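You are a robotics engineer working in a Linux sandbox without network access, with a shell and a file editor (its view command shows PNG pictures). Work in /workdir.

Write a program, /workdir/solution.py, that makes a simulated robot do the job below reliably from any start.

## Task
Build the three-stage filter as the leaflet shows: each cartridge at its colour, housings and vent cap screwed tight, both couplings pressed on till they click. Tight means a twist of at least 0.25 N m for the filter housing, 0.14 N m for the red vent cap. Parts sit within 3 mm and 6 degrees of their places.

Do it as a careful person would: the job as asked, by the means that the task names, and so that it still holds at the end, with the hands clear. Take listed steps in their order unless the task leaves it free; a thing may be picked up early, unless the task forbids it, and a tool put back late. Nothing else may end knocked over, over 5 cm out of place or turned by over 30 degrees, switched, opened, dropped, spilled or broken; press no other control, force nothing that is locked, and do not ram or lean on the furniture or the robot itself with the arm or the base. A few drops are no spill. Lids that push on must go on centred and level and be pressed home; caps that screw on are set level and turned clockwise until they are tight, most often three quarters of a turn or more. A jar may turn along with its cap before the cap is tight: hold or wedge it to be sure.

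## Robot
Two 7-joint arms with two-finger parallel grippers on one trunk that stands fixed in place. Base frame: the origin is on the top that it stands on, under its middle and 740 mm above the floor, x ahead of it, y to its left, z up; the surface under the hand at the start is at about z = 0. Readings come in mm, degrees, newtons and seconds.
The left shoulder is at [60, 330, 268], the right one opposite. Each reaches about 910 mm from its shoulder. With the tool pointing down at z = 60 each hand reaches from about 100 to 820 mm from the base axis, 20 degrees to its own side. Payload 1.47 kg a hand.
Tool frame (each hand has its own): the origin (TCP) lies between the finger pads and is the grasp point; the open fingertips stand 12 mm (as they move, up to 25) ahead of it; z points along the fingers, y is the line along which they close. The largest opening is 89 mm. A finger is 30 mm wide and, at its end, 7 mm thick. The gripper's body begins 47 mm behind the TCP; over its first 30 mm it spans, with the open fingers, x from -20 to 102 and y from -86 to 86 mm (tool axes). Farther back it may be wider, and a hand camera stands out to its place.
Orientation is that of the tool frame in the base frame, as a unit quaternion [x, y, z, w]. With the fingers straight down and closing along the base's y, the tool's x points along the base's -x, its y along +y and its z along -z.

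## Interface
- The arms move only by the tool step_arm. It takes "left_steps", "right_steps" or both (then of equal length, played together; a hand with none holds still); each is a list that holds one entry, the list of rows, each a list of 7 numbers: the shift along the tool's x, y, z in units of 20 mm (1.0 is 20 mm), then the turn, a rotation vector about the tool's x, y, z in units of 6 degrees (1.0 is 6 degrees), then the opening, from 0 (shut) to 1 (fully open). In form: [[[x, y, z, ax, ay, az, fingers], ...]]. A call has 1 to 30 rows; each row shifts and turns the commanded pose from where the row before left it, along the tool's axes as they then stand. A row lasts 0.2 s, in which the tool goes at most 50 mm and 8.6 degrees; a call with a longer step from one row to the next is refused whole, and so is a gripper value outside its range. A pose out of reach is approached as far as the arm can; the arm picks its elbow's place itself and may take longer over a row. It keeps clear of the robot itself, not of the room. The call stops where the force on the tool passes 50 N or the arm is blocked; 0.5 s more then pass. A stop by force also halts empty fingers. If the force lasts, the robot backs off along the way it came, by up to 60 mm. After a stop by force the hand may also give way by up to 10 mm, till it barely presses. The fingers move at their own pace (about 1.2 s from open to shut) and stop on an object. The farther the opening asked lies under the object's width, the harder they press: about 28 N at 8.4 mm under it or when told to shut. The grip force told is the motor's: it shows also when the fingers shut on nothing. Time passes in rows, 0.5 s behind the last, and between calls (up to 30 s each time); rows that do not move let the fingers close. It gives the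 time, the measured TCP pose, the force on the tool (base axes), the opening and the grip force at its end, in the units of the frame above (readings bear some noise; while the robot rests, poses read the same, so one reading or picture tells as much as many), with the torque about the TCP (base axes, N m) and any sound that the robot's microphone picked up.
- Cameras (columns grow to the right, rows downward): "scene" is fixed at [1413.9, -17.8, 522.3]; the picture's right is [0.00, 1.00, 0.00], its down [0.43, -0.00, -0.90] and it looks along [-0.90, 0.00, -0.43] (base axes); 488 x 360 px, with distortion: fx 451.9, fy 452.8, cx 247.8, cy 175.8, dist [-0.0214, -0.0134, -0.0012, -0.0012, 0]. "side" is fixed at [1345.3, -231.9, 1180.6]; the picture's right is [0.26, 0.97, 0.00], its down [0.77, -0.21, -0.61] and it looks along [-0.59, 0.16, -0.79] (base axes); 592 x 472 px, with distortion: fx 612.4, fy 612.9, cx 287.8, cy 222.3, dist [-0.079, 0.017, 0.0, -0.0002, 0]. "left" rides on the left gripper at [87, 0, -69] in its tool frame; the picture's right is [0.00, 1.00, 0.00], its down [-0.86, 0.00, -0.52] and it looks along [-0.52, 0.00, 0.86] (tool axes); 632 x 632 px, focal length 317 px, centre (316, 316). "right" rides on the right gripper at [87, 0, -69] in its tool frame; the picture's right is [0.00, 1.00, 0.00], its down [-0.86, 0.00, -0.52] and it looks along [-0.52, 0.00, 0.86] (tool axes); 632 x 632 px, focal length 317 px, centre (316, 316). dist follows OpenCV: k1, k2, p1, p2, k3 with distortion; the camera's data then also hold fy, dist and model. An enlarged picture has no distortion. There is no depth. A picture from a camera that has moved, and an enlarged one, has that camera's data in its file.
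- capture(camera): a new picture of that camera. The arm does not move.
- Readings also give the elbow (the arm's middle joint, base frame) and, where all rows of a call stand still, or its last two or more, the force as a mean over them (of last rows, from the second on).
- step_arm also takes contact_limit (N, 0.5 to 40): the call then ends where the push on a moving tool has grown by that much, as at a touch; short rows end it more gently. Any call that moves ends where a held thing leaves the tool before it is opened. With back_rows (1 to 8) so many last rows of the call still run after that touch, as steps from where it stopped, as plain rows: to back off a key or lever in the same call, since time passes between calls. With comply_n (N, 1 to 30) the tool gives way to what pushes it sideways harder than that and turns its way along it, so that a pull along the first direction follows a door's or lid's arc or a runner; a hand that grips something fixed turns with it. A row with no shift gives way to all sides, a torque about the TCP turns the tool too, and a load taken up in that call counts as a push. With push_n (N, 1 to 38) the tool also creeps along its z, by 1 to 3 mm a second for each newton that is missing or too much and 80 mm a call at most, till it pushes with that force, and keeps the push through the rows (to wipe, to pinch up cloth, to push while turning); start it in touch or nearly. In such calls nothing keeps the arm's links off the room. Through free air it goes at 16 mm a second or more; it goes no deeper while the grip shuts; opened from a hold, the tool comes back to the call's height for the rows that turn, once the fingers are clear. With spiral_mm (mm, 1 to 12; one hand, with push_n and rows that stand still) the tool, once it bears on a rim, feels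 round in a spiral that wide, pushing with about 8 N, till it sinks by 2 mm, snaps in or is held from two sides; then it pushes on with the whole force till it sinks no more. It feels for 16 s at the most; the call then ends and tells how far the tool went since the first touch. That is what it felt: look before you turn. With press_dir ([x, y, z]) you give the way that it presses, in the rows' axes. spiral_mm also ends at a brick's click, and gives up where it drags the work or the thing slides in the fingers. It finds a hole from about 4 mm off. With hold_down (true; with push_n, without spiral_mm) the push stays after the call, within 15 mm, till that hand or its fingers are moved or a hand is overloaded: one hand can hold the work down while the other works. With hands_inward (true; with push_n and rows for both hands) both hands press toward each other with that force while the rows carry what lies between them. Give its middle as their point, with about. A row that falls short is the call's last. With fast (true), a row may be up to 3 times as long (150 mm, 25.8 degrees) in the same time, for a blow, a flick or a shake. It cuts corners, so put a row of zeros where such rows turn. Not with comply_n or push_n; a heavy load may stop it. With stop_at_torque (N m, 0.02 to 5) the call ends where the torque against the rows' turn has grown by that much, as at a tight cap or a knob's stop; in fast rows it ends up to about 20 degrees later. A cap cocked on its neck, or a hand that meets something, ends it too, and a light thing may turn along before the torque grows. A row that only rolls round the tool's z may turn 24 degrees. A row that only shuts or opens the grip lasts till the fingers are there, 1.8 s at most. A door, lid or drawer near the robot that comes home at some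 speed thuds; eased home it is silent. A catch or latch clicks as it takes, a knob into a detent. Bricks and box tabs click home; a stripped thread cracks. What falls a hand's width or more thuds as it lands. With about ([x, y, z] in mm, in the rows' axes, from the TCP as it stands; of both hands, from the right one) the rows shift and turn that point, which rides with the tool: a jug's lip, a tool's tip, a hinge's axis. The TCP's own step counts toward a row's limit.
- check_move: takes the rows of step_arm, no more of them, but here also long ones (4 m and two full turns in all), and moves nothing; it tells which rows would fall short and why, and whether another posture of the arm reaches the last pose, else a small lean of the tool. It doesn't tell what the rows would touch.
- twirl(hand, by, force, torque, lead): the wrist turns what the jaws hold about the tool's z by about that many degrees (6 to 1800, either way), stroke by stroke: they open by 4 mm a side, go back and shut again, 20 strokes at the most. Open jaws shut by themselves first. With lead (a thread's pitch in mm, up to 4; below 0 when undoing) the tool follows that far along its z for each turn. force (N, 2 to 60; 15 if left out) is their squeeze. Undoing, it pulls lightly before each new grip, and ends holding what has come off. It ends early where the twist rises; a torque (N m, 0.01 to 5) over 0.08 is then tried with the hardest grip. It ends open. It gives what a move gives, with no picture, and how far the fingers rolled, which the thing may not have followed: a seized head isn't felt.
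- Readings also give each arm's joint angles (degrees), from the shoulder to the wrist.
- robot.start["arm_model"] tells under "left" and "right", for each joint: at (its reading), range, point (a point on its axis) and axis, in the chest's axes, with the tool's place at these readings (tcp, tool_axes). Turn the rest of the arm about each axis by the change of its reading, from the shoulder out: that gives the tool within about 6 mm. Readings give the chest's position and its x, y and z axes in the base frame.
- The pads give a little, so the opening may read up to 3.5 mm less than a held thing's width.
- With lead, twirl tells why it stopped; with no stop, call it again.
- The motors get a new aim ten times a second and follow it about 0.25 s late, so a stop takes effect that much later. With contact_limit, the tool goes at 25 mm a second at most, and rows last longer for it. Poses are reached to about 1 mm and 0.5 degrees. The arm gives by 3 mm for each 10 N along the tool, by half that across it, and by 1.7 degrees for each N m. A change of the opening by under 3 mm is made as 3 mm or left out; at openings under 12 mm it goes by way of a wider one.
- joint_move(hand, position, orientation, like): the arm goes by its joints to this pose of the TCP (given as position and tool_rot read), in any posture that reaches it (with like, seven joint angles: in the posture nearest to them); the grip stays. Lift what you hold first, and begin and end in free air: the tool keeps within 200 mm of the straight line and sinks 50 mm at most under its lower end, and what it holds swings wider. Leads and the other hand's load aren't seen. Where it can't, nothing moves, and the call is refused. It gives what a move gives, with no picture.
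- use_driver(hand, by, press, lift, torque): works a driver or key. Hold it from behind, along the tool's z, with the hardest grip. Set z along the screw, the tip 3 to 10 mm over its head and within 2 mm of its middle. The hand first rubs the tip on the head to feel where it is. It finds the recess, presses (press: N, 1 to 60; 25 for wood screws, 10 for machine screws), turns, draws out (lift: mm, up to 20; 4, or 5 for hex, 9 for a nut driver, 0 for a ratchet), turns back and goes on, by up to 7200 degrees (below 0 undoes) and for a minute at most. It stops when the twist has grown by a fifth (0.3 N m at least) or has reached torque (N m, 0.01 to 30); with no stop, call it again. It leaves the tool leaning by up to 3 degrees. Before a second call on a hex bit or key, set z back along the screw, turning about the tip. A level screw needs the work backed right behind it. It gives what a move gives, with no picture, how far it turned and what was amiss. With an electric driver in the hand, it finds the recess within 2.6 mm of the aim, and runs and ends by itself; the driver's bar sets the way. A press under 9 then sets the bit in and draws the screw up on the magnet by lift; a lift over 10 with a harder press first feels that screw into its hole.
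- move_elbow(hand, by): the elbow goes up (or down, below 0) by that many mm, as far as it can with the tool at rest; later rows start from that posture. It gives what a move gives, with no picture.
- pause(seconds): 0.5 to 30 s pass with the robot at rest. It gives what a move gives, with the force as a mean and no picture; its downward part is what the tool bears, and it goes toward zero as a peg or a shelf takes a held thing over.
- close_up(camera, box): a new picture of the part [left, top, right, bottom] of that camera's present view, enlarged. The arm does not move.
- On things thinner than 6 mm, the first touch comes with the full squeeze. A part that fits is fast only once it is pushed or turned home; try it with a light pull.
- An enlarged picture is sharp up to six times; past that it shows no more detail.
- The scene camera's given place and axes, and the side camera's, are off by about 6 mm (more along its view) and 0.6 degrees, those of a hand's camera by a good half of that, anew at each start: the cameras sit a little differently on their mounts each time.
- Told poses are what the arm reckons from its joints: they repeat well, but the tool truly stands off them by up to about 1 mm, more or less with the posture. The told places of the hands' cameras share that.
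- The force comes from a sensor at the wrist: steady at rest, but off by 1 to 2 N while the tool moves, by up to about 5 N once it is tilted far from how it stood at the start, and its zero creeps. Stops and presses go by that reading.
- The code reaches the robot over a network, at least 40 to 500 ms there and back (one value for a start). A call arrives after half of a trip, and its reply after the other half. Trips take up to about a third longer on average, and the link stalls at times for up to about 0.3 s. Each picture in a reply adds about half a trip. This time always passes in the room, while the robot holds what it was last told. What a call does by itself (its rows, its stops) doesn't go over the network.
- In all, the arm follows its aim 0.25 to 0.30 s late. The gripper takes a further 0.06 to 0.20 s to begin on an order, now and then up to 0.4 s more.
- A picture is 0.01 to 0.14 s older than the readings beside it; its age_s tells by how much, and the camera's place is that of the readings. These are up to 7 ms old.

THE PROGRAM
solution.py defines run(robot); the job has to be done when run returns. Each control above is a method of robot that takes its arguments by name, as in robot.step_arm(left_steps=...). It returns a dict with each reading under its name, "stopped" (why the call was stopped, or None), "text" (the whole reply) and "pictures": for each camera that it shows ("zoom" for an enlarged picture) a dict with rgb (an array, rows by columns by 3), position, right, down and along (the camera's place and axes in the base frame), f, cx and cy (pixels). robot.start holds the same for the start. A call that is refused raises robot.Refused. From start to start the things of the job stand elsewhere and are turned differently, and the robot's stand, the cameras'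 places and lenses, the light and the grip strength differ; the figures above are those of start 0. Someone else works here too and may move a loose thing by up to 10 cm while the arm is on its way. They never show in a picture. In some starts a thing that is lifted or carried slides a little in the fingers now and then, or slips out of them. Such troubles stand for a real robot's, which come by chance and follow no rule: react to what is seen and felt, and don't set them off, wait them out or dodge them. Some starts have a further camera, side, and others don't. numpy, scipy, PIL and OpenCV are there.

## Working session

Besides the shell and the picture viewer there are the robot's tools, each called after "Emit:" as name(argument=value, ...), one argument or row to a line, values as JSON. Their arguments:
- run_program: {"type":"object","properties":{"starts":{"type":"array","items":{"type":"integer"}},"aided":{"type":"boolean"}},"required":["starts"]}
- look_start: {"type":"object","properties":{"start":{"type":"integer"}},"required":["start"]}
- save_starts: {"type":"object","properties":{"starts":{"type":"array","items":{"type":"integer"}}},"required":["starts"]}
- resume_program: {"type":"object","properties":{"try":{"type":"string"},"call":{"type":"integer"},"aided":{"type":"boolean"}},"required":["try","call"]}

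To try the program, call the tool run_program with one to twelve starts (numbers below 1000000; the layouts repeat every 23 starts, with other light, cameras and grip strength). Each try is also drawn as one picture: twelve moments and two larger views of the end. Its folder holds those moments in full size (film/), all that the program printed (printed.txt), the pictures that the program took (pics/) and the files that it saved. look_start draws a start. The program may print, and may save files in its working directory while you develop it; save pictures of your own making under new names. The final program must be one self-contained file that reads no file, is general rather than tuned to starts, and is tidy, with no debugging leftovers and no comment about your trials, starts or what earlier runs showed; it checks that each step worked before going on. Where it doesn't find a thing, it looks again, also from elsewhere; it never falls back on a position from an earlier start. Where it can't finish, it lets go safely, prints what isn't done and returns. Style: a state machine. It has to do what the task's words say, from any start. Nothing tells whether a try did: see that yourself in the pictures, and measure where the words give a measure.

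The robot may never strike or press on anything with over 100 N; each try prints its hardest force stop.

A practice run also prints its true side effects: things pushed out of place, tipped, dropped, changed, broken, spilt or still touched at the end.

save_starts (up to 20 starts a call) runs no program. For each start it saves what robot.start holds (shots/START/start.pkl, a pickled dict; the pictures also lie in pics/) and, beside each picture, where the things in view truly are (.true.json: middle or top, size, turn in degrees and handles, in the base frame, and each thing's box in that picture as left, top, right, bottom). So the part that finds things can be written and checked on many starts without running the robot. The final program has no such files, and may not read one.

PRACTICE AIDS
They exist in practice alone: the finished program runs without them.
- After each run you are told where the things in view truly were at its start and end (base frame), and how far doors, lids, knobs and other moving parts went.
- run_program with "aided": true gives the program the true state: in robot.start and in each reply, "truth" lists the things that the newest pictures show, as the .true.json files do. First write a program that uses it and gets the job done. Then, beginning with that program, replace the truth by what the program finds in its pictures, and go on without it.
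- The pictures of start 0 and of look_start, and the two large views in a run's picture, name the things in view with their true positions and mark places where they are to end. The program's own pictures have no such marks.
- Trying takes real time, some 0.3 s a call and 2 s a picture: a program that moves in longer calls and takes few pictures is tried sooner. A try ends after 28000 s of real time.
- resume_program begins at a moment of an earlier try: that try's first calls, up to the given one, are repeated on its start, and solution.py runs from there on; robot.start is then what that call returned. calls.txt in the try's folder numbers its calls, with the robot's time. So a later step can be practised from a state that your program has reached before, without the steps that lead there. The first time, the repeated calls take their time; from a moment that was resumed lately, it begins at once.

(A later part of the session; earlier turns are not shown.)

```bash
cd /workdir && cat src/d_vision.py src/e_things.py
```

```text
# ---------------------------------------------------------------- seeing

LENS = np.array([87.0, 0.0, -69.0])
# A bias is what an arm's readings are off by: its camera's shift and turn, then the arm's own shift.
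LIKELY_BIAS = np.array([3, 3, 3, 0.4, 0.4, 0.4, 1, 1, 1])


def hand_solids(tool, opening):
    """The parts of a hand that hide things from its camera."""
    y, tip = opening / 2, fingertip(opening)
    solids = [box(tool, [-30, -70, -150], [30, 70, -44])]
    for low, high in (([-17, y + 1, tip - 40], [17, y + 9, tip + 1]),
                      ([-10, y + 6, tip - 50], [10, y + 22, tip - 5]),
                      ([-17, y, -90], [17, 92, tip - 38])):
        solids.append(box(tool, low, high))
        solids.append(box(tool, [low[0], -high[1], low[2]], [high[0], -low[1], high[2]]))
    return solids


class View:
    """A picture from a hand's camera. All views of one arm share its bias."""

    def __init__(self, picture, bias, screens):
        axes = np.array([picture["right"], picture["down"], picture["along"]], float).T
        self.told = Pose(np.array(picture["position"], float), Rotation.from_matrix(axes).as_matrix())
        self.bias, self.focal = bias, picture["f"]
        self.centre = np.array([picture["cx"], picture["cy"]]) - 0.5
        self.size = np.array(picture["rgb"].shape[1::-1])
        self.screens, self.shadows = screens, {}
        self.hide_behind([])
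        logs = np.log(cv2.GaussianBlur(picture["rgb"].astype(np.float32), (0, 0), 0.8) + 8)
        red, green, blue = np.moveaxis(logs, -1, 0)
        self.tones = np.stack([red - green, blue - green, (red + green + blue) / 3])
        plain = (np.hypot(*self.tones[:2]) < 0.2) & (green > 4.2)
        if plain.mean() > 0.03:
            self.tones -= np.median(self.tones[:, plain], axis=1)[:, None, None]
        self.maps = {}

    def camera(self, change=0.0):
        bias = self.bias + change
        return self.told.shifted(bias[6:]).then(Pose(bias[:3], turn(bias[3:6])))

    def hide_behind(self, solids):
        """From now on, what lies behind these solids or the robot counts as not seen."""
        rows, columns = np.indices(self.size[::-1] // 4 + 1) * 4 + 1.5
        rays = np.stack([columns - self.centre[0], rows - self.centre[1], 0 * rows + self.focal], -1)
        camera = self.camera()
        rays = rays / self.focal @ camera.axes.T
        self.shadows = {solid: self.shadows[solid] if solid in self.shadows
                        else solid.ray_lengths(camera.at, rays) for solid in self.screens + solids}
        self.depths = np.min([np.full(rays.shape[:2], np.inf), *self.shadows.values()], 0)

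    def project(self, points, camera=None):
        """Pixels and depths of points."""
        local = (camera or self.camera()).local(points)
        depth = np.maximum(local[..., 2], 1.0)
        return local[..., :2] * (self.focal / depth)[..., None] + self.centre, depth

    def sees(self, pixels, depth):
        inside = ((pixels > 2) & (pixels < self.size - 3)).all(-1) & (depth > 1)
        return inside & (depth < self.read(self.depths, pixels / 4 - 0.4))

    @staticmethod
    def read(image, pixels):
        index = np.clip(pixels + 0.5, 0, np.array(image.shape[::-1]) - 1).astype(int)
        return image[index[..., 1], index[..., 0]]

    def map(self, colour):
        """How much each pixel has of a colour: about 0 on the table, 1 on that colour."""
        if colour not in self.maps:
            self.maps[colour] = np.float32(COLOURS[colour](*self.tones))
        return self.maps[colour]


def share(values):
    return np.clip(values, 0, 1)


def spread_out(values):
    return cv2.dilate(np.float32(values), np.ones((7, 7)))


def closed_up(values):
    return cv2.morphologyEx(np.float32(values), cv2.MORPH_CLOSE, np.ones((7, 7)))


COLOURS = {
    "red": lambda r, b, tone: share((r + b) / 0.6),
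    "blue": lambda r, b, tone: share((b - r) / 0.7),
    "green": lambda r, b, tone: share(np.minimum(-r, -b) / 0.22),
    "brass": lambda r, b, tone: share((-b - np.abs(r)) / 0.5),
    "orange": lambda r, b, tone: share(np.minimum(r, -b) / 0.4),
    "wood": lambda r, b, tone: share(np.minimum(r / 0.2, -b / 0.3)),
    "cream": lambda r, b, tone: (np.clip((r - b) / 0.15, -0.7, 1.4) * share((tone + 0.8) / 0.3)
                                 * (1 - spread_out(share((r - b - 0.45) / 0.2)))),
    "light": lambda r, b, tone: np.clip(tone, -0.5, 0.8) / 0.35,
    "paper": lambda r, b, tone: closed_up(np.clip(tone, -0.5, 0.8) / 0.35),
    "dark": lambda r, b, tone: np.clip(-tone, -0.2, 1.5) / 0.6,
    "inlet": lambda r, b, tone: spread_out(share((b - r) / 0.7)) * spread_out(share((-b - np.abs(r)) / 0.5)),
}


class Band:
    """A coloured stretch of a round body. At a closed end, the end face has that colour too."""

    def __init__(self, colour, low, high, radius, closed=(True, True), offset=(0, 0), faces=None):
        self.colour, self.ends, self.radius = colour, (low, high), radius
        self.closed, self.offset, self.faces = closed, np.array([*offset, 0.0]), faces

    def outline(self, eye, count):
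        """Points of the outline as seen from eyes, the way along it at each, and the way out."""
        eye = eye - self.offset
        middle = np.arctan2(eye[:, 1], eye[:, 0])[:, None]
        limb = np.arccos(np.minimum(self.radius / length(eye[:, :2]), 1))[:, None]
        steps = (np.arange(count) + 0.5) / count
        pieces = []
        for z, sign, closed in zip(self.ends, (-1, 1), self.closed):
            behind = (closed & (sign * (eye[:, 2] - z) > 0))[:, None]
            span = np.where(behind, 2 * np.pi - 2 * limb, 2 * limb)
            out = heading(np.degrees(middle + np.where(behind, limb, -limb) + span * steps))
            along = np.cross(UP, out) * (self.radius * span / count)[..., None]
            pieces.append((self.radius * out + z * UP, along, np.where(behind[..., None], out, sign * UP)))
        height = self.ends[1] - self.ends[0]
        steps = steps[::2] + 0.5 / count if height < self.radius else steps
        for sign in (-1, 1):
            out = heading(np.degrees(middle + sign * limb + 0 * steps))
            points = self.radius * out + (self.ends[0] + height * steps)[:, None] * UP
            pieces.append((points, 0 * out + UP * height / len(steps) * (limb > 0)[..., None], out))
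        points, along, out = (np.concatenate(piece, 1) for piece in zip(*pieces))
        if self.faces:
            along = along * (self.faces * (eye[:, 2] - self.ends[0]) > 0)[:, None, None]
        return points + self.offset, along, out


class Face:
    """A coloured flat polygon that shows from one side."""

    def __init__(self, colour, corners, side):
        self.colour, self.corners, self.side = colour, np.array(corners, float), np.array(side, float)

    def outline(self, eye, count):
        edges = np.roll(self.corners, -1, 0) - self.corners
        counts = np.ceil(1.5 * count * length(edges) / length(edges).max()).astype(int)
        middle = self.corners.mean(0)
        points = np.vstack([corner + edge * ((np.arange(n) + 0.5) / n)[:, None]
                            for corner, edge, n in zip(self.corners, edges, counts)])
        shown = ((eye - middle) @ self.side > 0)[:, None, None]
        along = np.repeat(edges / counts[:, None], counts, 0) * shown
        return points + 0 * along, along, points - middle + 0 * along


def trace(figure, at, axes, view, count):
    """A figure's outline in a view, for several poses: its points in the thing's frame, their
    pixels, outward normals, pixels to a mm, the length each stands for, and which ones show."""
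    camera = view.camera()
    eye = np.einsum("nji,nj->ni", axes, camera.at - at)
    local, along, out = figure.outline(eye, count)
    normal = np.cross(along, unit(local - eye[:, None]))
    extent = length(normal)
    normal = unit(normal) * np.sign((normal * out).sum(-1))[..., None]
    back = np.swapaxes(axes, 1, 2)
    points = at[:, None] + local @ back
    pixels, depth = view.project(points, camera)
    outward = view.project(points + normal @ back, camera)[0] - pixels
    return local, pixels, unit(outward), length(outward), extent, view.sees(pixels, depth) & (extent > 0)


def evidence(figures, at, axes, views, margin, count=4):
    """For several poses, how clearly the pictures show the figures' outlines: 0 to 1."""
    total, weight = np.zeros(len(at)), np.zeros(len(at))
    for view in views:
        found, shown, whole = 0.0, 0.0, 1e-6
        for figure in figures:
            _, pixels, normals, scale, extent, seen = trace(figure, at, axes, view, count)
            step = normals * np.maximum(margin * scale, 1.5)[..., None]
            image = view.map(figure.colour)
            contrast = np.clip(view.read(image, pixels - step) - view.read(image, pixels + step), -0.3, 1)
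            found += (contrast * extent * seen).sum(1)
            shown += (extent * seen).sum(1)
            whole += extent.sum(1)
        total += found / whole
        weight += shown / whole
    return total / (weight + 0.15 * np.sqrt(len(views)))


def unevenness(view, face, radius):
    """How much a round face's colour varies in a view, apart from a steady shading."""
    spots = grid(*[np.linspace(-radius, radius, 17)] * 2, [0.0])
    pixels, depth = view.project(face.place(spots))
    seen = view.sees(pixels, depth) & (length(spots) < radius)
    tones = np.array([view.read(tone, pixels[seen]) for tone in view.tones]).T
    plane = spots[seen] + UP
    return np.sqrt(((tones - plane @ np.linalg.lstsq(plane, tones, rcond=None)[0]) ** 2).sum() / max(seen.sum(), 1))


def find_edges(figure, pose, view, reach):
    """Outline points (thing's frame), with normal, nearest colour edge and pixel noise of each."""
    local, pixels, normals, scale, extent, seen = (
        v[0] for v in trace(figure, pose.at[None], pose.axes[None], view, 16))
    stride = np.maximum(reach * scale / 12, 0.45)
    offsets = np.arange(-16, 17)
    probes = np.float32(pixels[:, None] + (stride[:, None] * offsets)[..., None] * normals[:, None])
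    profiles = cv2.remap(view.map(figure.colour), probes[..., 0], probes[..., 1], cv2.INTER_LINEAR,
                         borderMode=cv2.BORDER_REPLICATE)
    drop = -5.0 * gaussian_filter1d(profiles, 2.0, axis=1, order=1)
    best = (np.minimum(drop, 1.5) * np.exp(-(offsets / 18) ** 2))[:, 3:-3].argmax(1) + 3
    before, peak, after = (drop[np.arange(len(best)), best + k] for k in (-1, 0, 1))
    place = offsets[best] + np.clip(0.5 * (before - after) / (before - 2 * peak + after - 1e-9), -0.5, 0.5)
    good = seen & (peak > 0.2) & (peak >= np.maximum(before, after))
    noise = 2 * stride * np.sqrt(np.maximum(1, 12 * stride / np.maximum(extent * scale, 1e-3)))
    edges = pixels + (place * stride)[:, None] * normals
    return local[good], normals[good], edges[good], noise[good], 2 * stride[good]


def adjust(figures, pose, views, freedom, reaches, biases=()):
    """Shifts and turns a pose until the figures' outlines lie on the pictures' edges.

    Each row of freedom is a likely error of the pose: a shift and a turn, in base axes.
    The given biases are corrected along with it, and the outlines may swell or shrink a little."""
    freedom, count = np.array(freedom, float), len(freedom)
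    values = np.concatenate([np.zeros(count + 1), *(bias / LIKELY_BIAS for bias in biases)])

    def moved(values):
        change = values[:count] @ freedom
        return Pose(pose.at + change[:3], turn(change[3:]) @ pose.axes)

    def biases_in(values):
        return values[count + 1:].reshape(-1, len(LIKELY_BIAS)) * LIKELY_BIAS

    def misfits(values):
        now, tried = moved(values), biases_in(values)
        errors = []
        for view, (local, normals, edges, noise, tolerance) in zip(views, samples):
            change = sum(new - bias for new, bias in zip(tried, biases) if bias is view.bias)
            pixels, depth = view.project(now.place(local), view.camera(change))
            miss = ((pixels - edges) * normals).sum(1) + 0.3 * values[count] * view.focal / depth
            errors.append(np.sign(miss) * np.sqrt(np.log1p((miss / tolerance) ** 2)) * tolerance / noise)
        return np.concatenate(errors + [values])

    for reach in reaches:
        samples = [[np.concatenate(v) for v in zip(*(find_edges(f, moved(values), view, reach) for f in figures))]
                   for view in views]
        values = least_squares(misfits, values, max_nfev=10).x
        for bias, new in zip(biases, biases_in(values)):
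            bias[:] = new
    return moved(values)


def freedom(shift=0.0, lift=0.0, lean=0.0, spin=0.0):
    """Likely errors of a pose, for adjust."""
    rows = np.diag([shift, shift, lift, lean, lean, spin])
    return rows[rows.any(1)]


# ---------------------------------------------------------------- the things of the job

Hold = namedtuple("Hold", "tool width spare")
Hold.__doc__ = """A way to hold a round part: the tool's pose in the part's frame, coming from its
x side; the width between the fingers; and how much less deep they may reach."""


def across(radius, grips):
    """Holds across a round part. A grip gives the fingers' angle to its axis (0 is from the upper
    end), where along the axis they cross it, and how far their tips reach past that point."""
    holds = []
    for slant, along, depth in grips:
        z = -turn([0, 1, 0], slant)[:, 2]
        at = along * UP + (depth - fingertip(2 * radius)) * z
        for side in (1, -1) if slant else (1,):
            holds.append(Hold(Pose(at, frame(z, [0, side, 0])), 2 * radius, max(depth - 2, 0) if slant else 0))
    return holds


def end_to_end(height):
    at = np.array([fingertip(height) - 8, 0, 0])
    return [Hold(Pose(at, frame([-1, 0, 0], side * UP)), height, 3) for side in (1, -1)]


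class Kind:
    """A sort of thing. Its figures are what shows in pictures; the key is a colour that marks a
    spot round the anchor. A round part's z runs from its middle to the end that is mounted on top."""

    def __init__(self, name, figures, key, solids=(), anchor=(0, 0, 0), spot=20.0, grain=6.0,
                 radius=0.0, height=0.0, holds=()):
        self.name, self.figures, self.key, self.anchor = name, figures, key, np.array(anchor, float)
        self.spot, self.grain, self.radius, self.height = spot, grain, radius, height
        self.solids = solids or [post(radius, -height / 2, height / 2)]
        self.holds = holds

    def balls(self):
        """A round part as balls in its own frame."""
        rim = self.radius * heading(np.arange(0, 360, 30))
        levels = np.linspace(-self.height / 2, self.height / 2, int(self.height / 20) + 2)
        return np.array([[x, y, z, 0] for x, y, _ in rim for z in levels])


def post(radius, low, high, spot=(0, 0)):
    return cylinder([*spot, low], [*spot, high], radius)


def rectangle(x, y_low, z_low, y_high, z_high):
    return [[-x, y_low, z_low], [x, y_low, z_low], [x, y_high, z_high], [-x, y_high, z_high]]


OPEN = (False, False)
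VENT = (157.0, 20.0)
NIPPLES = {"blue": (-200.0, -12.0), "green": (200.0, -12.0)}
BOSSES = {"white": (-90.0, 0.0), "black": (0.0, 0.0), "orange": (90.0, 0.0)}
BOSS_TOP = 52.0
PEGS = [(-85.0, 0.0), (0.0, 0.0), (85.0, 0.0)]
PEG_TOP = 22.0

FITTINGS = [Band("red", 36, 46, 7.75, offset=VENT), Band("brass", 46, 55, 2.75, offset=VENT)] + [
    band for colour, spot in NIPPLES.items()
    for band in (Band(colour, 36, 38.5, 12.75, offset=spot), Band("brass", 38.5, 55, 5.75, offset=spot))]
MANIFOLD = Kind(
    "manifold", [Face("light", rectangle(223, -37, 35, 37, 35), UP)] + FITTINGS, "inlet",
    [box(WORLD, [-225, -39, 0], [225, 39, 36]), box(WORLD, [-248, -12, 0], [248, 12, 9]), post(7.75, 36, 55, VENT)]
    + [solid for spot in BOSSES.values() for solid in (post(22.3, 36, BOSS_TOP, spot), post(5.75, 52, 75, spot))]
    + [solid for spot in NIPPLES.values() for solid in (post(12.75, 36, 38.5, spot), post(5.75, 36, 56, spot))],
    anchor=(*NIPPLES["blue"], 42), spot=14, grain=8)
LEAFLET = Kind(
    "leaflet", [Face("paper", rectangle(210, -97, 3, 52, 261), [0, -0.87, 0.5]),
                Face("paper", rectangle(210, -97, 2, 96, 2), [0, 0.87, -0.1])], "paper",
    [box(Pose(np.array([0, -97.0, 0]), turn([-1, 0, 0], 29.7)), [-211, -2, 0], [211, 4, 303]),
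     box(WORLD, [-211, -97, 0], [211, 97, 3]), box(WORLD, [-127, 20, 0], [127, 84, 200])], spot=40, grain=12)
BOARD = Kind(
    "seal board", [Face("wood", rectangle(125, -35, 8, 35, 8), UP)], "wood",
    [box(WORLD, [-125, -35, 0], [125, 35, 8])] + [post(20, 8, PEG_TOP, spot) for spot in PEGS],
    anchor=(0, 0, 10), spot=50, grain=8)
RING = Kind("seal ring", [Band("red", -2, 2, 29.1)], "red", spot=55, grain=5, radius=29, height=5)
CAP = Kind(
    "vent cap", [Band("red", -1.1, 9, 12.6)], "red", grain=5, radius=12.5, height=20,
    holds=across(12.5, [(0, 10, 12), (15, 4, 5), (30, 1, 0), (50, -3, 0), (90, 3, 8), (130, 6, 0)]))
HOUSING = Kind(
    "housing", [Band("blue", -57, -43.2, 28.5, (True, False)), Band("blue", 45.5, 56, 28.7, (False, True))], "blue",
    spot=60, grain=8, radius=28.5, height=114,
    holds=across(28.5, [(0, 57, 21), (45, 20, 14), (30, 32, 14), (60, 12, 14), (75, 5, 14), (90, 0, 14),
                        (105, -6, 14), (120, -12, 14), (135, -20, 14), (150, -32, 14)]))
CARTRIDGES = {
    name: Kind(f"{name} cartridge", [Band(colour, -34, 37, 17, OPEN), Band("light", 41, 42, 17.5, faces=1),
                                     Band("light", -42, -41, 17.5, faces=-1)], colour,
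               spot=30, radius=17.5, height=84,
               holds=across(17.5, [(0, 42, 28), (15, 25, 12), (30, 18, 10), (45, 10, 10), (60, 8, 10),
                                   (90, 0, 12), (125, -8, 10)]))
    for name, colour in (("orange", "orange"), ("black", "dark"), ("white", "cream"))
}
COUPLINGS = {
    name: Kind(f"{name} coupling", [Band(name, -23.5, 0, 12.5, (True, False)),
                                    Band("dark", 6.5, 23.3, 5.4, (False, True))], name,
               [post(12.5, -23.5, 0), post(10.5, 0, 7), post(6, 7, 23.5)],
               anchor=(0, 0, -12), grain=5, radius=12.5, height=47,
               holds=across(12.5, [(0, -1, 15.5), (20, -10, 4), (50, -17, 0), (35, -11, 0), (50, -8, 0),
                                   (70, -12, 4), (90, -12, 8), (110, -12, 4), (130, -7, 0)])
               + end_to_end(47) + across(5.5, [(0, 23.5, 14), (35, 14, 2), (50, 15, 3)]))
    for name in NIPPLES
}

Seat = namedtuple("Seat", "kind spot meets rests ends")
Seat.__doc__ = """A part's place on the manifold, with the heights of the part's middle
where it first meets its seat, where it rests on it, and where it is home."""

ASSEMBLY = [
    [Seat(CAP, VENT, 65, 59, 56)],
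    [Seat(RING, spot, 78, 43, 37.2) for spot in BOSSES.values()],
    [Seat(CARTRIDGES[name], spot, 117, 93, 93) for name, spot in BOSSES.items()],
    [Seat(HOUSING, spot, 192, 105, 96) for spot in BOSSES.values()],
    [Seat(COUPLINGS[name], spot, 79, 74, 62.5) for name, spot in NIPPLES.items()],
]


def search(kind, stances, views, area, most=4, tries=9000):
    """Likely poses of a thing within a box on the table, with their scores, best first.
    A stance is a height with axes."""
    found = []
    xs, ys = (np.arange(-half, half, kind.grain) for half in area.half[:2])
    cells = level(area.pose.place(grid(xs, ys, [0.0])))
    for height, group in itertools.groupby(stances, lambda stance: stance[0]):
        axes = np.array([stance[1] for stance in group])
        anchors = axes @ kind.anchor
        total, seen = 0.0, 0.3
        for view in views:
            pixels, depth = view.project(cells + UP * (height + anchors[0, 2]))
            shown = view.sees(pixels, depth)
            total, seen = total + view.read(view.map(kind.key), pixels) * shown, seen + shown
        plan = (total / seen).reshape(len(xs), len(ys))
        blob = kind.spot / kind.grain / 3
        peaks = cv2.GaussianBlur(plan, (0, 0), blob) - cv2.GaussianBlur(plan, (0, 0), 3 * blob)
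        spots = cells[np.argsort(-peaks.ravel())[:min(1500, tries // len(axes))]]
        at = (spots[:, None] - level(anchors) + UP * height).reshape(-1, 3)
        all_axes = np.tile(axes, (len(spots), 1, 1))
        scores = evidence(kind.figures, at, all_axes, views, 0.8 * kind.grain, 3)
        for _ in range(most):
            best = scores.argmax()
            found.append((scores[best], Pose(at[best], all_axes[best])))
            alike = np.abs(all_axes - all_axes[best]).max((1, 2)) < 0.7
            scores[alike & (length(at - at[best]) < kind.spot)] = -1
    found.sort(key=lambda entry: -entry[0])
    reaches = kind.grain * np.array([2, 1.2, 0.7, 0.4])
    poses = [adjust(kind.figures, pose, views, freedom(shift=reaches[0], spin=15), reaches)
             for _, pose in found[:2 * most]]
    return sorted([(score(kind, pose, views), pose) for pose in poses], key=lambda entry: -entry[0])


def score(kind, pose, views):
    return np.mean([evidence(kind.figures, pose.at[None], pose.axes[None], views, kind.grain / k, 8) for k in (2, 5)])


def turned_stances(yaws):
    return [(0.0, turn(UP, yaw)) for yaw in yaws]


def resting_stances(kind):
    """The ways in which a round part can rest on the table."""
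    standing = [(kind.height / 2, np.eye(3))]
    if kind is RING:
        return standing
    return standing + [(kind.radius, frame(heading(yaw))) for yaw in range(0, 360, 20)]
```

```bash
cd /workdir && cat src/f_scene.py src/g_plan.py; cat tmp/z_debug.py; cat tmp/res.sh tmp/build.sh
```

```text
# ---------------------------------------------------------------- the model of the table top

WORK_AREA = box(WORLD, [-200, -680, 0], [1000, 680, 0])
LEAST_SCORE = 0.25
LEAFLET_MARGIN = 6.0


class Thing:
    """One thing on the table. Its pose is None while it isn't known."""

    def __init__(self, kind, margin=1.0):
        self.kind, self.margin = kind, margin
        self.seat, self.is_inspected, self.is_home = None, False, False
        self.put(None)

    def put(self, pose):
        self.pose = pose
        self.shape = [solid.moved(pose) for solid in self.kind.solids] if pose else []
        self.keep_off(self.margin)

    def keep_off(self, margin):
        self.margin, self.solids = margin, [solid.moved(WORLD, margin) for solid in self.shape]


class Scene:
    def __init__(self):
        self.manifold, self.leaflet, self.board = Thing(MANIFOLD, 0.0), Thing(LEAFLET, LEAFLET_MARGIN), Thing(BOARD)
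        kinds = [RING] * 3 + [HOUSING] * 3 + [*CARTRIDGES.values(), CAP, *COUPLINGS.values()]
        self.parts = [Thing(kind) for kind in kinds]
        self.things = [self.manifold, self.leaflet, self.board] + self.parts

    def seat_pose(self, seat, height):
        return Pose(self.manifold.pose.place([*seat.spot, height]), np.eye(3))

    def is_on_peg(self, ring):
        return min(length(level(ring.pose.at - self.board.pose.place([*peg, 0]))) for peg in PEGS) < 25

    def is_flat_on_peg(self, ring):
        return self.is_on_peg(ring) and angle(ring.pose.axes[:, 2], UP) < 9

    def missing(self):
        return [thing for thing in self.things if not thing.pose]

    def solids(self, *without):
        """The obstacles; among them is a fence against the room, which the cameras don't survey."""
        spots = np.array([thing.pose.at for thing in self.parts if thing.pose] + [np.zeros(3)])
        low, high = np.minimum(spots.min(0) + 150, [60, -330, 0]), np.maximum(spots.max(0) - 150, [0, 330, 0])
        fence = Outside(box(WORLD, [low[0], low[1], -500], [900, high[1], 800]), 345)
        return [TABLE, fence] + MAST + [s for t in self.things if t not in without for s in t.solids]

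    def screen(self, views, *without):
        solids = [solid for thing in self.things if thing not in without for solid in thing.shape]
        for view in views:
            view.hide_behind(solids)

    def find(self, thing, views, area=WORK_AREA):
        """Searches the views for a thing, and puts it where it shows best."""
        kind, tries = thing.kind, 9000
        self.screen(views, thing)
        if kind is MANIFOLD:
            stances = turned_stances(np.arange(0, 360, 2.5))
        elif kind is LEAFLET:
            stances = turned_stances(bearing(self.manifold.pose.axes[:, 0]) + np.arange(-40, 41, 5))
            area, tries = box(self.manifold.pose, [-250, 110, 0], [250, 400, 0]), 30000
        else:
            stances = turned_stances(np.arange(0, 180, 5)) if kind is BOARD else resting_stances(kind)
        others = MAST + PEDESTALS + [s for t in self.things if t is not thing for s in t.shape]
        thing.put(None)
        for value, pose in search(kind, stances, views, area, tries=tries):
            core = np.array([[pose.place(solid.pose.at) for solid in kind.solids]])
            if value > LEAST_SCORE and clearance(core, np.zeros(core.shape[1]), others)[0] > 0.6 * kind.radius:
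                thing.put(pose)
                return

    def find_ring(self, ring, views):
        """Looks for a ring on the board's free pegs, then on the table."""
        self.screen(views, ring)
        taken = [part.pose.at for part in self.parts if part.kind is RING and part.pose]
        for peg in PEGS if self.board.pose else []:
            pose = Pose(self.board.pose.place([*peg, PEG_TOP - 0.7]), np.eye(3))
            if all(length(pose.at - at) > 40 for at in taken):
                pose = adjust(RING.figures, pose, views, freedom(shift=4), [6, 3])
                if score(RING, pose, views) > LEAST_SCORE:
                    ring.put(pose)
                    return
        self.find(ring, views)

    def measure(self, thing, views, errors, reaches=(5, 2.5, 1.2), guesses=()):
        """Corrects a thing's pose, or the best of other guesses, by the views; tells whether they show it there."""
        self.screen(views, thing)
        poses = [adjust(thing.kind.figures, guess, views, errors, reaches) for guess in (thing.pose, *guesses)]
        pose = max(poses, key=lambda pose: score(thing.kind, pose, views))
        is_there = score(thing.kind, pose, views) > LEAST_SCORE
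        if is_there:
            thing.put(pose)
        return is_there

    def measure_slide(self, part, view, slides):
        """Corrects a held part's pose by the first of the kinds of slide that is about the best fit."""
        self.screen([view], part)
        poses = [part.pose] + [adjust(part.kind.figures, part.pose, [view], errors, reaches)
                               for errors in slides for reaches in ((4, 2, 1.2), (14, 8, 4, 2, 1.2))]
        scores = np.array([score(part.kind, pose, [view]) for pose in poses])
        part.put(poses[np.argmax(1.15 * scores + 0.02 > scores.max())])

    def find_missing(self, views):
        for thing in self.missing():
            if thing.kind is RING:
                self.find_ring(thing, views)
            elif thing is self.manifold or self.manifold.pose:
                self.find(thing, views)


# ---------------------------------------------------------------- planning

HOVER = 95.0
SIGHT = np.array([-np.sin(np.radians(15)), 0.0, np.cos(np.radians(15))])
YAWS = np.arange(0, 360, 15)
RING_LEAN = 18.0
RING_WALL = 21.8
ROLL_ANGLE = 25.0

Reach = namedtuple("Reach", "cost arm posture poses opening")
Reach.__doc__ = """A posture that an arm travels to, and the poses that it then goes through straight."""

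Transfer = namedtuple("Transfer", "cost hold pick stop")
Transfer.__doc__ = """How a part is taken, and the spot where it is put down on its way, if any."""


def cheapest(plans):
    return min(filter(None, plans), key=lambda plan: plan.cost, default=None)


def descent(pose, height):
    """Poses from that height straight down to a pose."""
    return [pose.shifted(UP * z) for z in np.linspace(height, 0, int(height / 45) + 2)]


def from_above(spot, tips, opening, yaw):
    """The upright tool over a spot, with its fingertips at a height and closing along a bearing."""
    return Pose(level(spot) + UP * (tips + fingertip(opening)), frame(-UP, heading(yaw)))


def viewing(eye, target, yaw):
    """The tool's pose with its camera at the eye and the target well clear of the fingers."""
    axes = frame(target - eye, heading(yaw)) @ frame(SIGHT, [0, 1, 0]).T
    return Pose(eye - axes @ LENS, axes)


def is_lying(pose):
    return abs(pose.axes[2, 2]) < 0.7


def spins(pose):
    """A round part's pose, spun about its axis to each side that a hand may come from, with costs."""
    axis = pose.axes[:, 2]
    if not is_lying(pose):
        return [(0.0, Pose(pose.at, frame(axis, heading(yaw)))) for yaw in YAWS]
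    axes = frame(axis, np.cross(axis, UP))
    return [(abs(roll) / 25, Pose(pose.at, axes @ turn(UP, roll))) for roll in (0, -12, 12, -22, 22, -32, 32)]


def tipping(centre, toward, side):
    """Poses that pinch a ring from outside, roll it, and leave it leaning on its peg."""
    pinch = from_above(centre, PEG_TOP - 6.5, 58, bearing(side * toward))
    pivot = level(centre) + 25 * toward + (PEG_TOP - 4) * UP
    rolled = pinch.turned(turn(np.cross(UP, toward), 13), pivot).shifted(-0.4 * UP)
    return [pinch, rolled, rolled.shifted(10 * toward - 4 * UP)]


class Planner:
    def __init__(self, scene, arms):
        self.scene, self.arms = scene, arms

    def other(self, arm):
        return self.arms[1 - self.arms.index(arm)]

    @staticmethod
    def best_reach(arm, options, balls, solids, opening, near=None):
        """The cheapest of the options, each a cost with poses, that an arm can go through."""
        hands = np.array([poses[-1].place(balls[:, :3]) for _, poses in options])
        room = clearance(hands, balls[:, 3], [s for s in solids if s is not TABLE] + PEDESTALS, 18.0)
        costs = np.array([cost for cost, _ in options]) + (18 - room) / 8
        usable = np.minimum(room, (hands[..., 2] - balls[:, 3]).min(1)) > LEAST_GAP
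        best = None
        for i in np.argsort(costs):
            if best and best.cost < costs[i] + 0.6:
                break
            found = usable[i] and arm.posture_for(options[i][1], balls, solids, near)
            if found and (not best or costs[i] + found[1] < best.cost):
                best = Reach(costs[i] + found[1], arm, found[0], options[i][1], opening)
        return best

    def either_arm(self, options, balls, solids, opening, arms=None):
        return cheapest(self.best_reach(arm, options, balls, solids, opening, arm.joints)
                        for arm in arms or self.arms)

    def viewpoint(self, target, distance, thing=None, shun=(), arms=None, slant=25, axis=UP):
        """A reach from which a hand's camera sees a point: best at that slant to the axis, and from
        another side, and rolled another way, than in the views to shun."""
        screens = MAST + PEDESTALS + [s for t in self.scene.things if t is not thing for s in t.shape]
        options = []
        for slope, yaw in itertools.product((8, 25, 40, 52), range(0, 360, 45)):
            eye = target + distance * turn(heading(yaw), slope) @ UP
            rays = target + grid([-15, 15], [-15, 15], [5]) - eye
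            seen_at = min(angle(eye - target, axis), angle(target - eye, axis))
            cost = 4 * (ray_lengths(eye, rays, screens) < 1).mean() + ((seen_at - slant) / 15) ** 2
            cost += sum(max(50 - angle(eye - target, view.told.at - target), 0) / 12 for view in shun)
            for roll in (0, -70, 70, 180):
                tool = viewing(eye, target, yaw + roll)
                likeness = sum(max(120 - angle(tool.axes[:, 1], view.told.axes[:, 0]), 0) / 60 for view in shun)
                options.append((cost + likeness + abs(roll) / 200, [tool]))
        balls = hand_balls(FULL_OPENING) + [0, 0, 0, 20]
        return self.either_arm(options, balls, self.scene.solids(), FULL_OPENING, arms)

    def pick(self, arm, part, pose, hold):
        """A reach that takes a part at a pose. Where the table is in the way, the fingers reach less deep."""
        solids = self.scene.solids(part)
        for extra, play in ((0, 16), (1, 8)):
            balls, options = np.vstack([hand_balls(hold.width), hand_balls(hold.width + play)]), []
            for cost, spun in spins(pose):
                tool = spun.then(hold.tool)
                lowest = (tool.place(balls[:, :3])[:, 2] - balls[:, 3]).min()
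                back = np.clip((2 - lowest) / max(-tool.axes[2, 2], 0.1), 0, hold.spare)
                options.append((cost + extra + back / 12, descent(tool.backed(back), HOVER)))
            reach = self.best_reach(arm, options, balls, solids, hold.width + play)
            if reach:
                return reach
        return None

    def place(self, arm, part, goals, hold, height):
        """A reach that lowers a part from a height to one of the goals, each a cost with a pose."""
        options = [(cost, descent(goal.then(hold.tool), height)) for cost, goal in goals]
        balls = np.vstack([hand_balls(hold.width), hand_balls(hold.width + 10)])
        return self.best_reach(arm, options, balls, self.scene.solids(part), hold.width + 10)

    def mounting(self, arm, part, seat, hold):
        goals = spins(self.scene.seat_pose(seat, seat.rests))
        return self.place(arm, part, goals, hold, seat.meets - seat.rests + 40)

    def holds(self, kind):
        """Each arm with each way to hold a part, and its cost."""
        return [(rank / 6, arm, hold) for rank, hold in enumerate(kind.holds) for arm in self.arms]

    def direct(self, part, pose, seat, mountings):
        """The cheapest way to take a part at a pose and mount it in one go."""
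        best = None
        for i, (cost, arm, hold) in enumerate(self.holds(part.kind)):
            if best and best.cost < cost + 2:
                break
            if i not in mountings:
                mountings[i] = self.mounting(arm, part, seat, hold)
            pick = mountings[i] and self.pick(arm, part, pose, hold)
            best = cheapest([best, pick and Transfer(cost + pick.cost + mountings[i].cost, hold, pick, None)])
        return best

    def free_spots(self, part):
        """Free places among the things on the table, the handiest first."""
        known = [thing.pose.at[:2] for thing in self.scene.things if thing.pose]
        hull = cv2.convexHull(np.float32(known + [arm.linkage.shoulder[:2] for arm in self.arms]))
        cells = grid(np.arange(0, 800, 20), np.arange(-600, 600, 20), [30.0])
        cells = cells[[cv2.pointPolygonTest(hull, tuple(cell[:2]), True) > -10 for cell in cells]]
        solids = [solid for solid in self.scene.solids(part) if solid is not TABLE] + PEDESTALS
        room = clearance(cells[:, None], np.zeros(1), solids, 130.0)
        spans = np.array([length(level(cells - arm.linkage.shoulder)) for arm in self.arms])
        costs = np.where(room > part.kind.height / 2 + 20, np.abs(spans - 450).max(0) / 5 - room, np.inf)
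        spots = []
        while len(spots) < 5 and costs.min() < np.inf:
            spots.append(level(cells[costs.argmin()]))
            costs[length(cells - cells[costs.argmin()]) < 90] = np.inf
        return spots

    def stops(self, arm, part, spot, hold):
        """Poses in which an arm can put a part down at a spot: standing, or lying this way or that."""
        kind = part.kind
        choices = [spins(Pose(spot + UP * kind.height / 2, np.eye(3)))]
        if kind is not RING:
            choices += [spins(Pose(spot + UP * kind.radius, frame(heading(yaw))))[:3] for yaw in range(0, 360, 45)]
        reaches = [self.place(arm, part, goals, hold, HOVER) for goals in choices]
        reaches = sorted(filter(None, reaches), key=lambda reach: reach.cost)
        return [reach.poses[-1].then(hold.tool.inverse()) for reach in reaches]

    def staged(self, part, pose, seat, mountings):
        """A way to take a part at a pose to a free spot, from where it can be mounted."""
        picks = [(cost, hold, self.pick(arm, part, pose, hold)) for cost, arm, hold in self.holds(part.kind)]
        picks = sorted([entry for entry in picks if entry[2]], key=lambda entry: entry[0] / 3 + entry[2].cost)
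        for spot, (_, hold, pick) in itertools.product(self.free_spots(part), picks[:4]):
            for stop in self.stops(pick.arm, part, spot, hold)[:4]:
                if self.direct(part, stop, seat, mountings):
                    return Transfer(pick.cost, hold, pick, stop)
        return None

    def next_transfer(self, pairs):
        """The first of the pairs of part and seat that can be done, with its transfer."""
        for margin in (LEAFLET_MARGIN, -1.0):
            self.scene.leaflet.keep_off(margin)
            mountings = {seat: {} for _, seat in pairs}
            for is_staged, (part, seat) in itertools.product((False, True), pairs):
                plan = self.staged if is_staged else self.direct
                transfer = plan(part, part.pose, seat, mountings[seat])
                if transfer:
                    return part, seat, transfer
        return None

    def rolling(self, part):
        """A reach that sets the fingertips on a lying part, just past its top, and rolls it toward the arm."""
        axis, radius, reaches = part.pose.axes[:, 2], part.kind.radius, []
        balls, own, solids = hand_balls(part.kind.height / 2), part.kind.balls(), self.scene.solids(part)
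        for arm in self.arms:
            home = unit(level(arm.linkage.shoulder - part.pose.at))
            back = unit(home - axis * (home @ axis))
            rolled = part.pose.shifted(1.2 * radius * back + 3 * UP).place(own[:, :3])
            if back @ home < 0.5 or clearance(rolled[None], own[:, 3], solids + PEDESTALS)[0] < 0:
                continue
            touch, options = part.pose.at + radius * turn(np.cross(back, UP), ROLL_ANGLE) @ UP, []
            for tilt, side in itertools.product((50, 40, 60), (1, -1)):
                axes = frame(turn(np.cross(UP, back), tilt) @ -UP, side * axis)
                tool = Pose(touch - axes @ [-15 * np.sign(axes[2, 0]), 0, fingertip(part.kind.height / 2)], axes)
                stroke = back * 4 * radius * np.radians(ROLL_ANGLE)
                options.append((4 * (1 - back @ home), descent(tool, 50) + [tool.shifted(stroke)]))
            reaches.append(self.best_reach(arm, options, balls, solids, part.kind.height / 2))
        return cheapest(reaches)

    def tip(self, ring):
        """A reach that tips a ring up on its peg, best along the board."""
        along = bearing(self.scene.board.pose.axes[:, 0])
        options = []
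        for yaw, side in itertools.product(range(0, 360, 30), (1, -1)):
            pinch, *rest = tipping(ring.pose.at, heading(along + yaw), side)
            options.append((2.0 if yaw % 180 else 0.0, descent(pinch, HOVER) + rest))
        balls = np.vstack([hand_balls(55), hand_balls(64)])
        return self.either_arm(options, balls, self.scene.solids(ring, self.scene.board), 66)

    def pick_ring(self, ring):
        """A reach that takes a ring by its wall, where that stands highest."""
        lean = level(ring.pose.axes[:, 2])
        floor = PEG_TOP if self.scene.is_on_peg(ring) else max(ring.pose.at[2] - 2.5, 2)
        yaws = [bearing(lean)] if length(lean) > 0.1 else YAWS
        options = [(0.0, descent(from_above(ring.pose.at - RING_WALL * heading(yaw), floor, 12, yaw + flip), HOVER))
                   for yaw in yaws for flip in (0, 180)]
        balls = np.vstack([hand_balls(12), hand_balls(24)])
        return self.either_arm(options, balls, self.scene.solids(ring, self.scene.board), 24)

    def mounting_ring(self, arm, ring, seat, hold):
        goals = spins(self.scene.seat_pose(seat, BOSS_TOP + 3))
        options = [(cost, descent(goal.then(hold.tool), HOVER)) for cost, goal in goals]
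        balls = hand_balls(16)
        above = balls[:, 2] < -10
        return self.best_reach(arm, options, balls[above], self.scene.solids(ring), 16)

    def over_seat(self, part, tips, width, opening, sweep=(), yaws=YAWS):
        """A reach with the upright tool over a mounted part, from which the hand can roll through a sweep."""
        spot = self.scene.seat_pose(part.seat, 0).at
        balls = np.vstack([hand_balls(width), hand_balls(opening)])
        for lean, hover in ((0, 70), (0, 45), (1.5, 45), (3, 45)):
            reaches = []
            for arm in self.arms:
                tilt = turn(unit(np.cross(spot - arm.linkage.shoulder, UP)), lean)
                options = []
                for yaw in yaws:
                    poses = [from_above(spot, tips, width, yaw - roll).turned(tilt, spot + UP * tips)
                             for roll in (0, *sweep)]
                    options.append((0.0, descent(poses[0], hover) + poses[1:]))
                reaches.append(self.best_reach(arm, options, balls, self.scene.solids(part), opening, arm.joints))
            if any(reaches):
                return cheapest(reaches)
        return None

    def folded(self, arm):
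        """Free postures with the arm drawn in and its hand high."""
        postures = np.array([[swing, -25, 0, 65, 0, 90, 0] for swing in range(-160, 161, 20)], float)
        return postures[arm.gaps(postures, hand_balls(FULL_OPENING), self.scene.solids()) > TRAVEL_GAP]

    def parking(self, arm, busy):
        """A folded posture for an arm that clears the other one's postures; None if it may stay."""
        linkage, balls = self.other(arm).linkage, hand_balls(FULL_OPENING)
        tool, (links, radii) = linkage.tool(busy), linkage.link_balls(busy)
        points = np.concatenate([tool.at[:, None] + balls[:, :3] @ np.swapaxes(tool.axes, 1, 2), links], 1)
        postures = np.vstack([arm.joints, self.folded(arm)])
        room = np.array([clearance(points, np.r_[balls[:, 3], radii], arm.linkage.solids(joints), 90.0).min()
                         for joints in postures])
        best = (room - length(postures - arm.joints) / 15).argmax()
        return postures[best] if best else None



# ======== debug
import time,pickle,re
np.set_printoptions(precision=1,suppress=True,linewidth=200)
T0=time.time()
LOG=open('log.txt','w'); DBG={'truth':None,'n':0,'calls':0,'job':None}
def log(*a): print(*a,file=LOG,flush=True)
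class Spy:
    def __init__(s,r):
        s.r=r; s.start=dict(r.start); s.Refused=r.Refused
        if RESUME:
            P={c:r.capture(camera=c)['pictures'][c] for c in('left','right')}; s.start['pictures']=P; DBG['calls']=2+RESUME_CALL
    def __getattr__(s,n):
        def f(**k):
            try: r=getattr(s.r,n)(**k)
            except s.Refused as e:
                R=DBG['job'].arms[0].readings; log('  REFUSED',n,k.get('hand'),np.array(k.get('like',[])),np.array(k.get('position',[])),'L',R['left_joint angles'],'R',R['right_joint angles'],e); raise
            DBG['calls']+=1
            if n=='joint_move':
                d=np.array(r[k['hand']+'_joint angles'])-k['like']; log(f"    #{DBG['calls']} joint_move {k['hand']}",np.array(k['like']).round(),np.array(k['position']).round(),*(['OFF',d] if np.abs(d).max()>4 else []))
            if r.get('truth'): DBG['truth']=r['truth']
            h=k.get('hand') or ('left' if 'left_steps' in k else 'right' if 'right_steps' in k else None)
            if n in('step_arm','twirl') or r['stopped']:
                heard=re.findall(r'heard[^\n]*',r['text'])
                log(f"    #{DBG['calls']} {n} {h}",np.array(r[h+'_position']),'F',np.array(r[h+'_contact_force']),'o',r[h+'_opening'],r['stopped'] or '',*heard,*( [re.findall(r'(?:fingers rolled|strokes)[^\n]*',r['text']),'j7',r[h+'_joint angles'][6]] if n=='twirl' else []),'OUT' if 'out of reach' in r['text'] else '')
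            return r
        return f
_view=View.__init__
def _init(s,p,m,sc):
    _view(s,p,m,sc); s.rgb=p['rgb']; s.picture=p; s.truth=DBG['truth']
View.__init__=_init
def true_of(t,pose):
    T=[x for x in DBG['truth'] or [] if all(w in x['name'] for w in t.kind.name.split())]
    if not T: return ''
    x=min(T,key=lambda x:length(pose.at-x['centre'])); return f"err {pose.at-x['centre']} ttilt {x['tilt']}"
def draw(v,figs,pose,name):
    im=np.ascontiguousarray(v.rgb[...,::-1])
    for f in figs:
        _,px,n,sc,ex,seen=trace(f,pose.at[None],pose.axes[None],v,16)
        for p in px[0][seen[0]]: cv2.circle(im,tuple((p*16).astype(int)),20,(0,255,255),-1,cv2.LINE_AA,4)
    cv2.putText(im,name,(5,20),0,.6,(0,255,255),2); cv2.imwrite(f'd_{name}.jpg',im)
_measure=Scene.measure
def _m(s,t,views,errors,*a):
    p0=t.pose; ok=_measure(s,t,views,errors,*a); p=t.pose
    if len(views)<3:
        DBG['n']+=1; name=f"{DBG['n']:03d}_{DBG['state']}"
        log(f"  {name} {t.kind.name} ok={ok} sc={score(t.kind,p,views):.2f} at {p.at} tilt {angle(p.axes[:,2],UP):.1f} moved {p.at-p0.at} {angle(p.axes[:,2],p0.axes[:,2]):.1f}",true_of(t,p))
        draw(views[-1],t.kind.figures,p,name)
        if DBG['truth']: pickle.dump((t.kind.name,tuple(p0),tuple(p),[(v.picture,v.bias.copy(),v.depths,v.truth) for v in views],errors),open(f'm_{name}.pkl','wb'))
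    return ok
Scene.measure=_m
_slide=Scene.measure_slide
def _s(s,t,view,slides):
    p0=t.pose; _slide(s,t,view,slides); p=t.pose; views=[view]
    DBG['n']+=1; name=f"{DBG['n']:03d}_{DBG['state']}"
    log(f"  {name} {t.kind.name} sc={score(t.kind,p0,views):.2f}>{score(t.kind,p,views):.2f} at {p.at} tilt {angle(p.axes[:,2],UP):.1f} moved {p.at-p0.at} {angle(p.axes[:,2],p0.axes[:,2]):.1f}",true_of(t,p))
    draw(view,t.kind.figures,p,name)
    if DBG['truth']: pickle.dump((t.kind.name,tuple(p0),tuple(p),[(v.picture,v.bias.copy(),v.depths,v.truth) for v in views],slides),open(f'm_{name}.pkl','wb'))
Scene.measure_slide=_s
_unev=unevenness
def unevenness(view,face,radius):
    u=_unev(view,face,radius); a=angle(view.camera().at-face.at,face.axes[:,2]); log(f'  uneven {u:.3f} at {min(a,180-a):.0f} deg'); return u
def _wrap(n):
    f=getattr(Job,n)
    def g(s):
        DBG['state']=n; t0=time.process_time()
        log(f"{n} call {DBG['calls']} t={s.arms[0].readings['t']:.0f} cpu={t0:.0f} wall={time.time()-T0:.0f}",s.part.kind.name if s.part and n!='choose' else '')
        if n=='choose':
            pickle.dump(dict(things=[(tuple(t.pose) if t.pose else None,[x for st in ASSEMBLY for x in st].index(t.seat) if t.seat else None,t.is_home,t.is_inspected) for t in s.scene.things],mounts=[a.bias for a in s.arms]),open(f"state_{DBG['calls']}.pkl",'wb'))
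        try: r=f(s)
        except Setback as e: log('SETBACK',e); raise
        if n in('calibrate','survey'):
            log('  manifold',s.scene.manifold.pose.at,round(bearing(s.scene.manifold.pose.axes[:,0]),2),[np.round(a.bias,2).tolist() for a in s.arms],'missing',[t.kind.name for t in s.scene.missing()])
            if n=='calibrate': log('  ',[(t.kind.name[:5],true_of(t,t.pose)[4:-8]) for t in s.scene.things[1:] if t.pose])
            if n=='calibrate': pickle.dump([(v.picture,[a.bias is v.bias for a in s.arms].index(True),v.depths) for v in s.views],open('calib.pkl','wb'))
        if n=='choose' and r==s.fetch: log('  plan',s.part.kind.name,s.transfer.pick.arm.side,'slant',round(angle(s.transfer.hold.tool.axes[:,2],-UP)),'stop',s.transfer.stop and s.transfer.stop.at,f'{time.process_time()-t0:.0f}s')
        return r
    g.__name__=n; setattr(Job,n,g)
for n in 'raise_arms survey calibrate look_further inspect choose fetch set_aside set_on_seat tip_ring fetch_ring set_ring press_ring screw_tight press_coupling check recover finish roll_closer put_back let_down withdraw'.split(): _wrap(n)
def run(robot):
    j=Job(Spy(robot)); DBG['job']=j
    if RESUME:
        S=pickle.loads(bytes.fromhex(RESUME)); seats=[x for st in ASSEMBLY for x in st]
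        for t,(p,k,h,i) in zip(j.scene.things,S['things']): t.put(p and Pose(*p)); t.seat=None if k is None else seats[k]; t.is_home=h; t.is_inspected=i
        for a,m in zip(j.arms,S['mounts']): a.bias[:len(m)]=m; a.asked=a.opening
        j.is_calibrated=True; j.raise_arms=j.choose; j.arm=j.arms[0]
    j.run(); log('END',DBG['calls'])
RESUME=None; RESUME_CALL=0
#!/bin/bash
# usage: res.sh state.pkl [extras]; builds the debug program that resumes from that state
f=$1; shift
python3 -c "import re;print('RESUME=%r; RESUME_CALL=%s'%(open('$f','rb').read().hex(),re.search(r'state_(\d+)','$f').group(1)))" > /workdir/tmp/z_resume.py
/workdir/tmp/build.sh tmp/z_debug.py tmp/z_resume.py "$@"
#!/bin/bash
# usage: build.sh [extra files] ; concatenates src and extras into solution.py
cd /workdir; cat src/*.py "$@" > solution.py; python3 -m py_compile solution.py && rm -rf __pycache__
```

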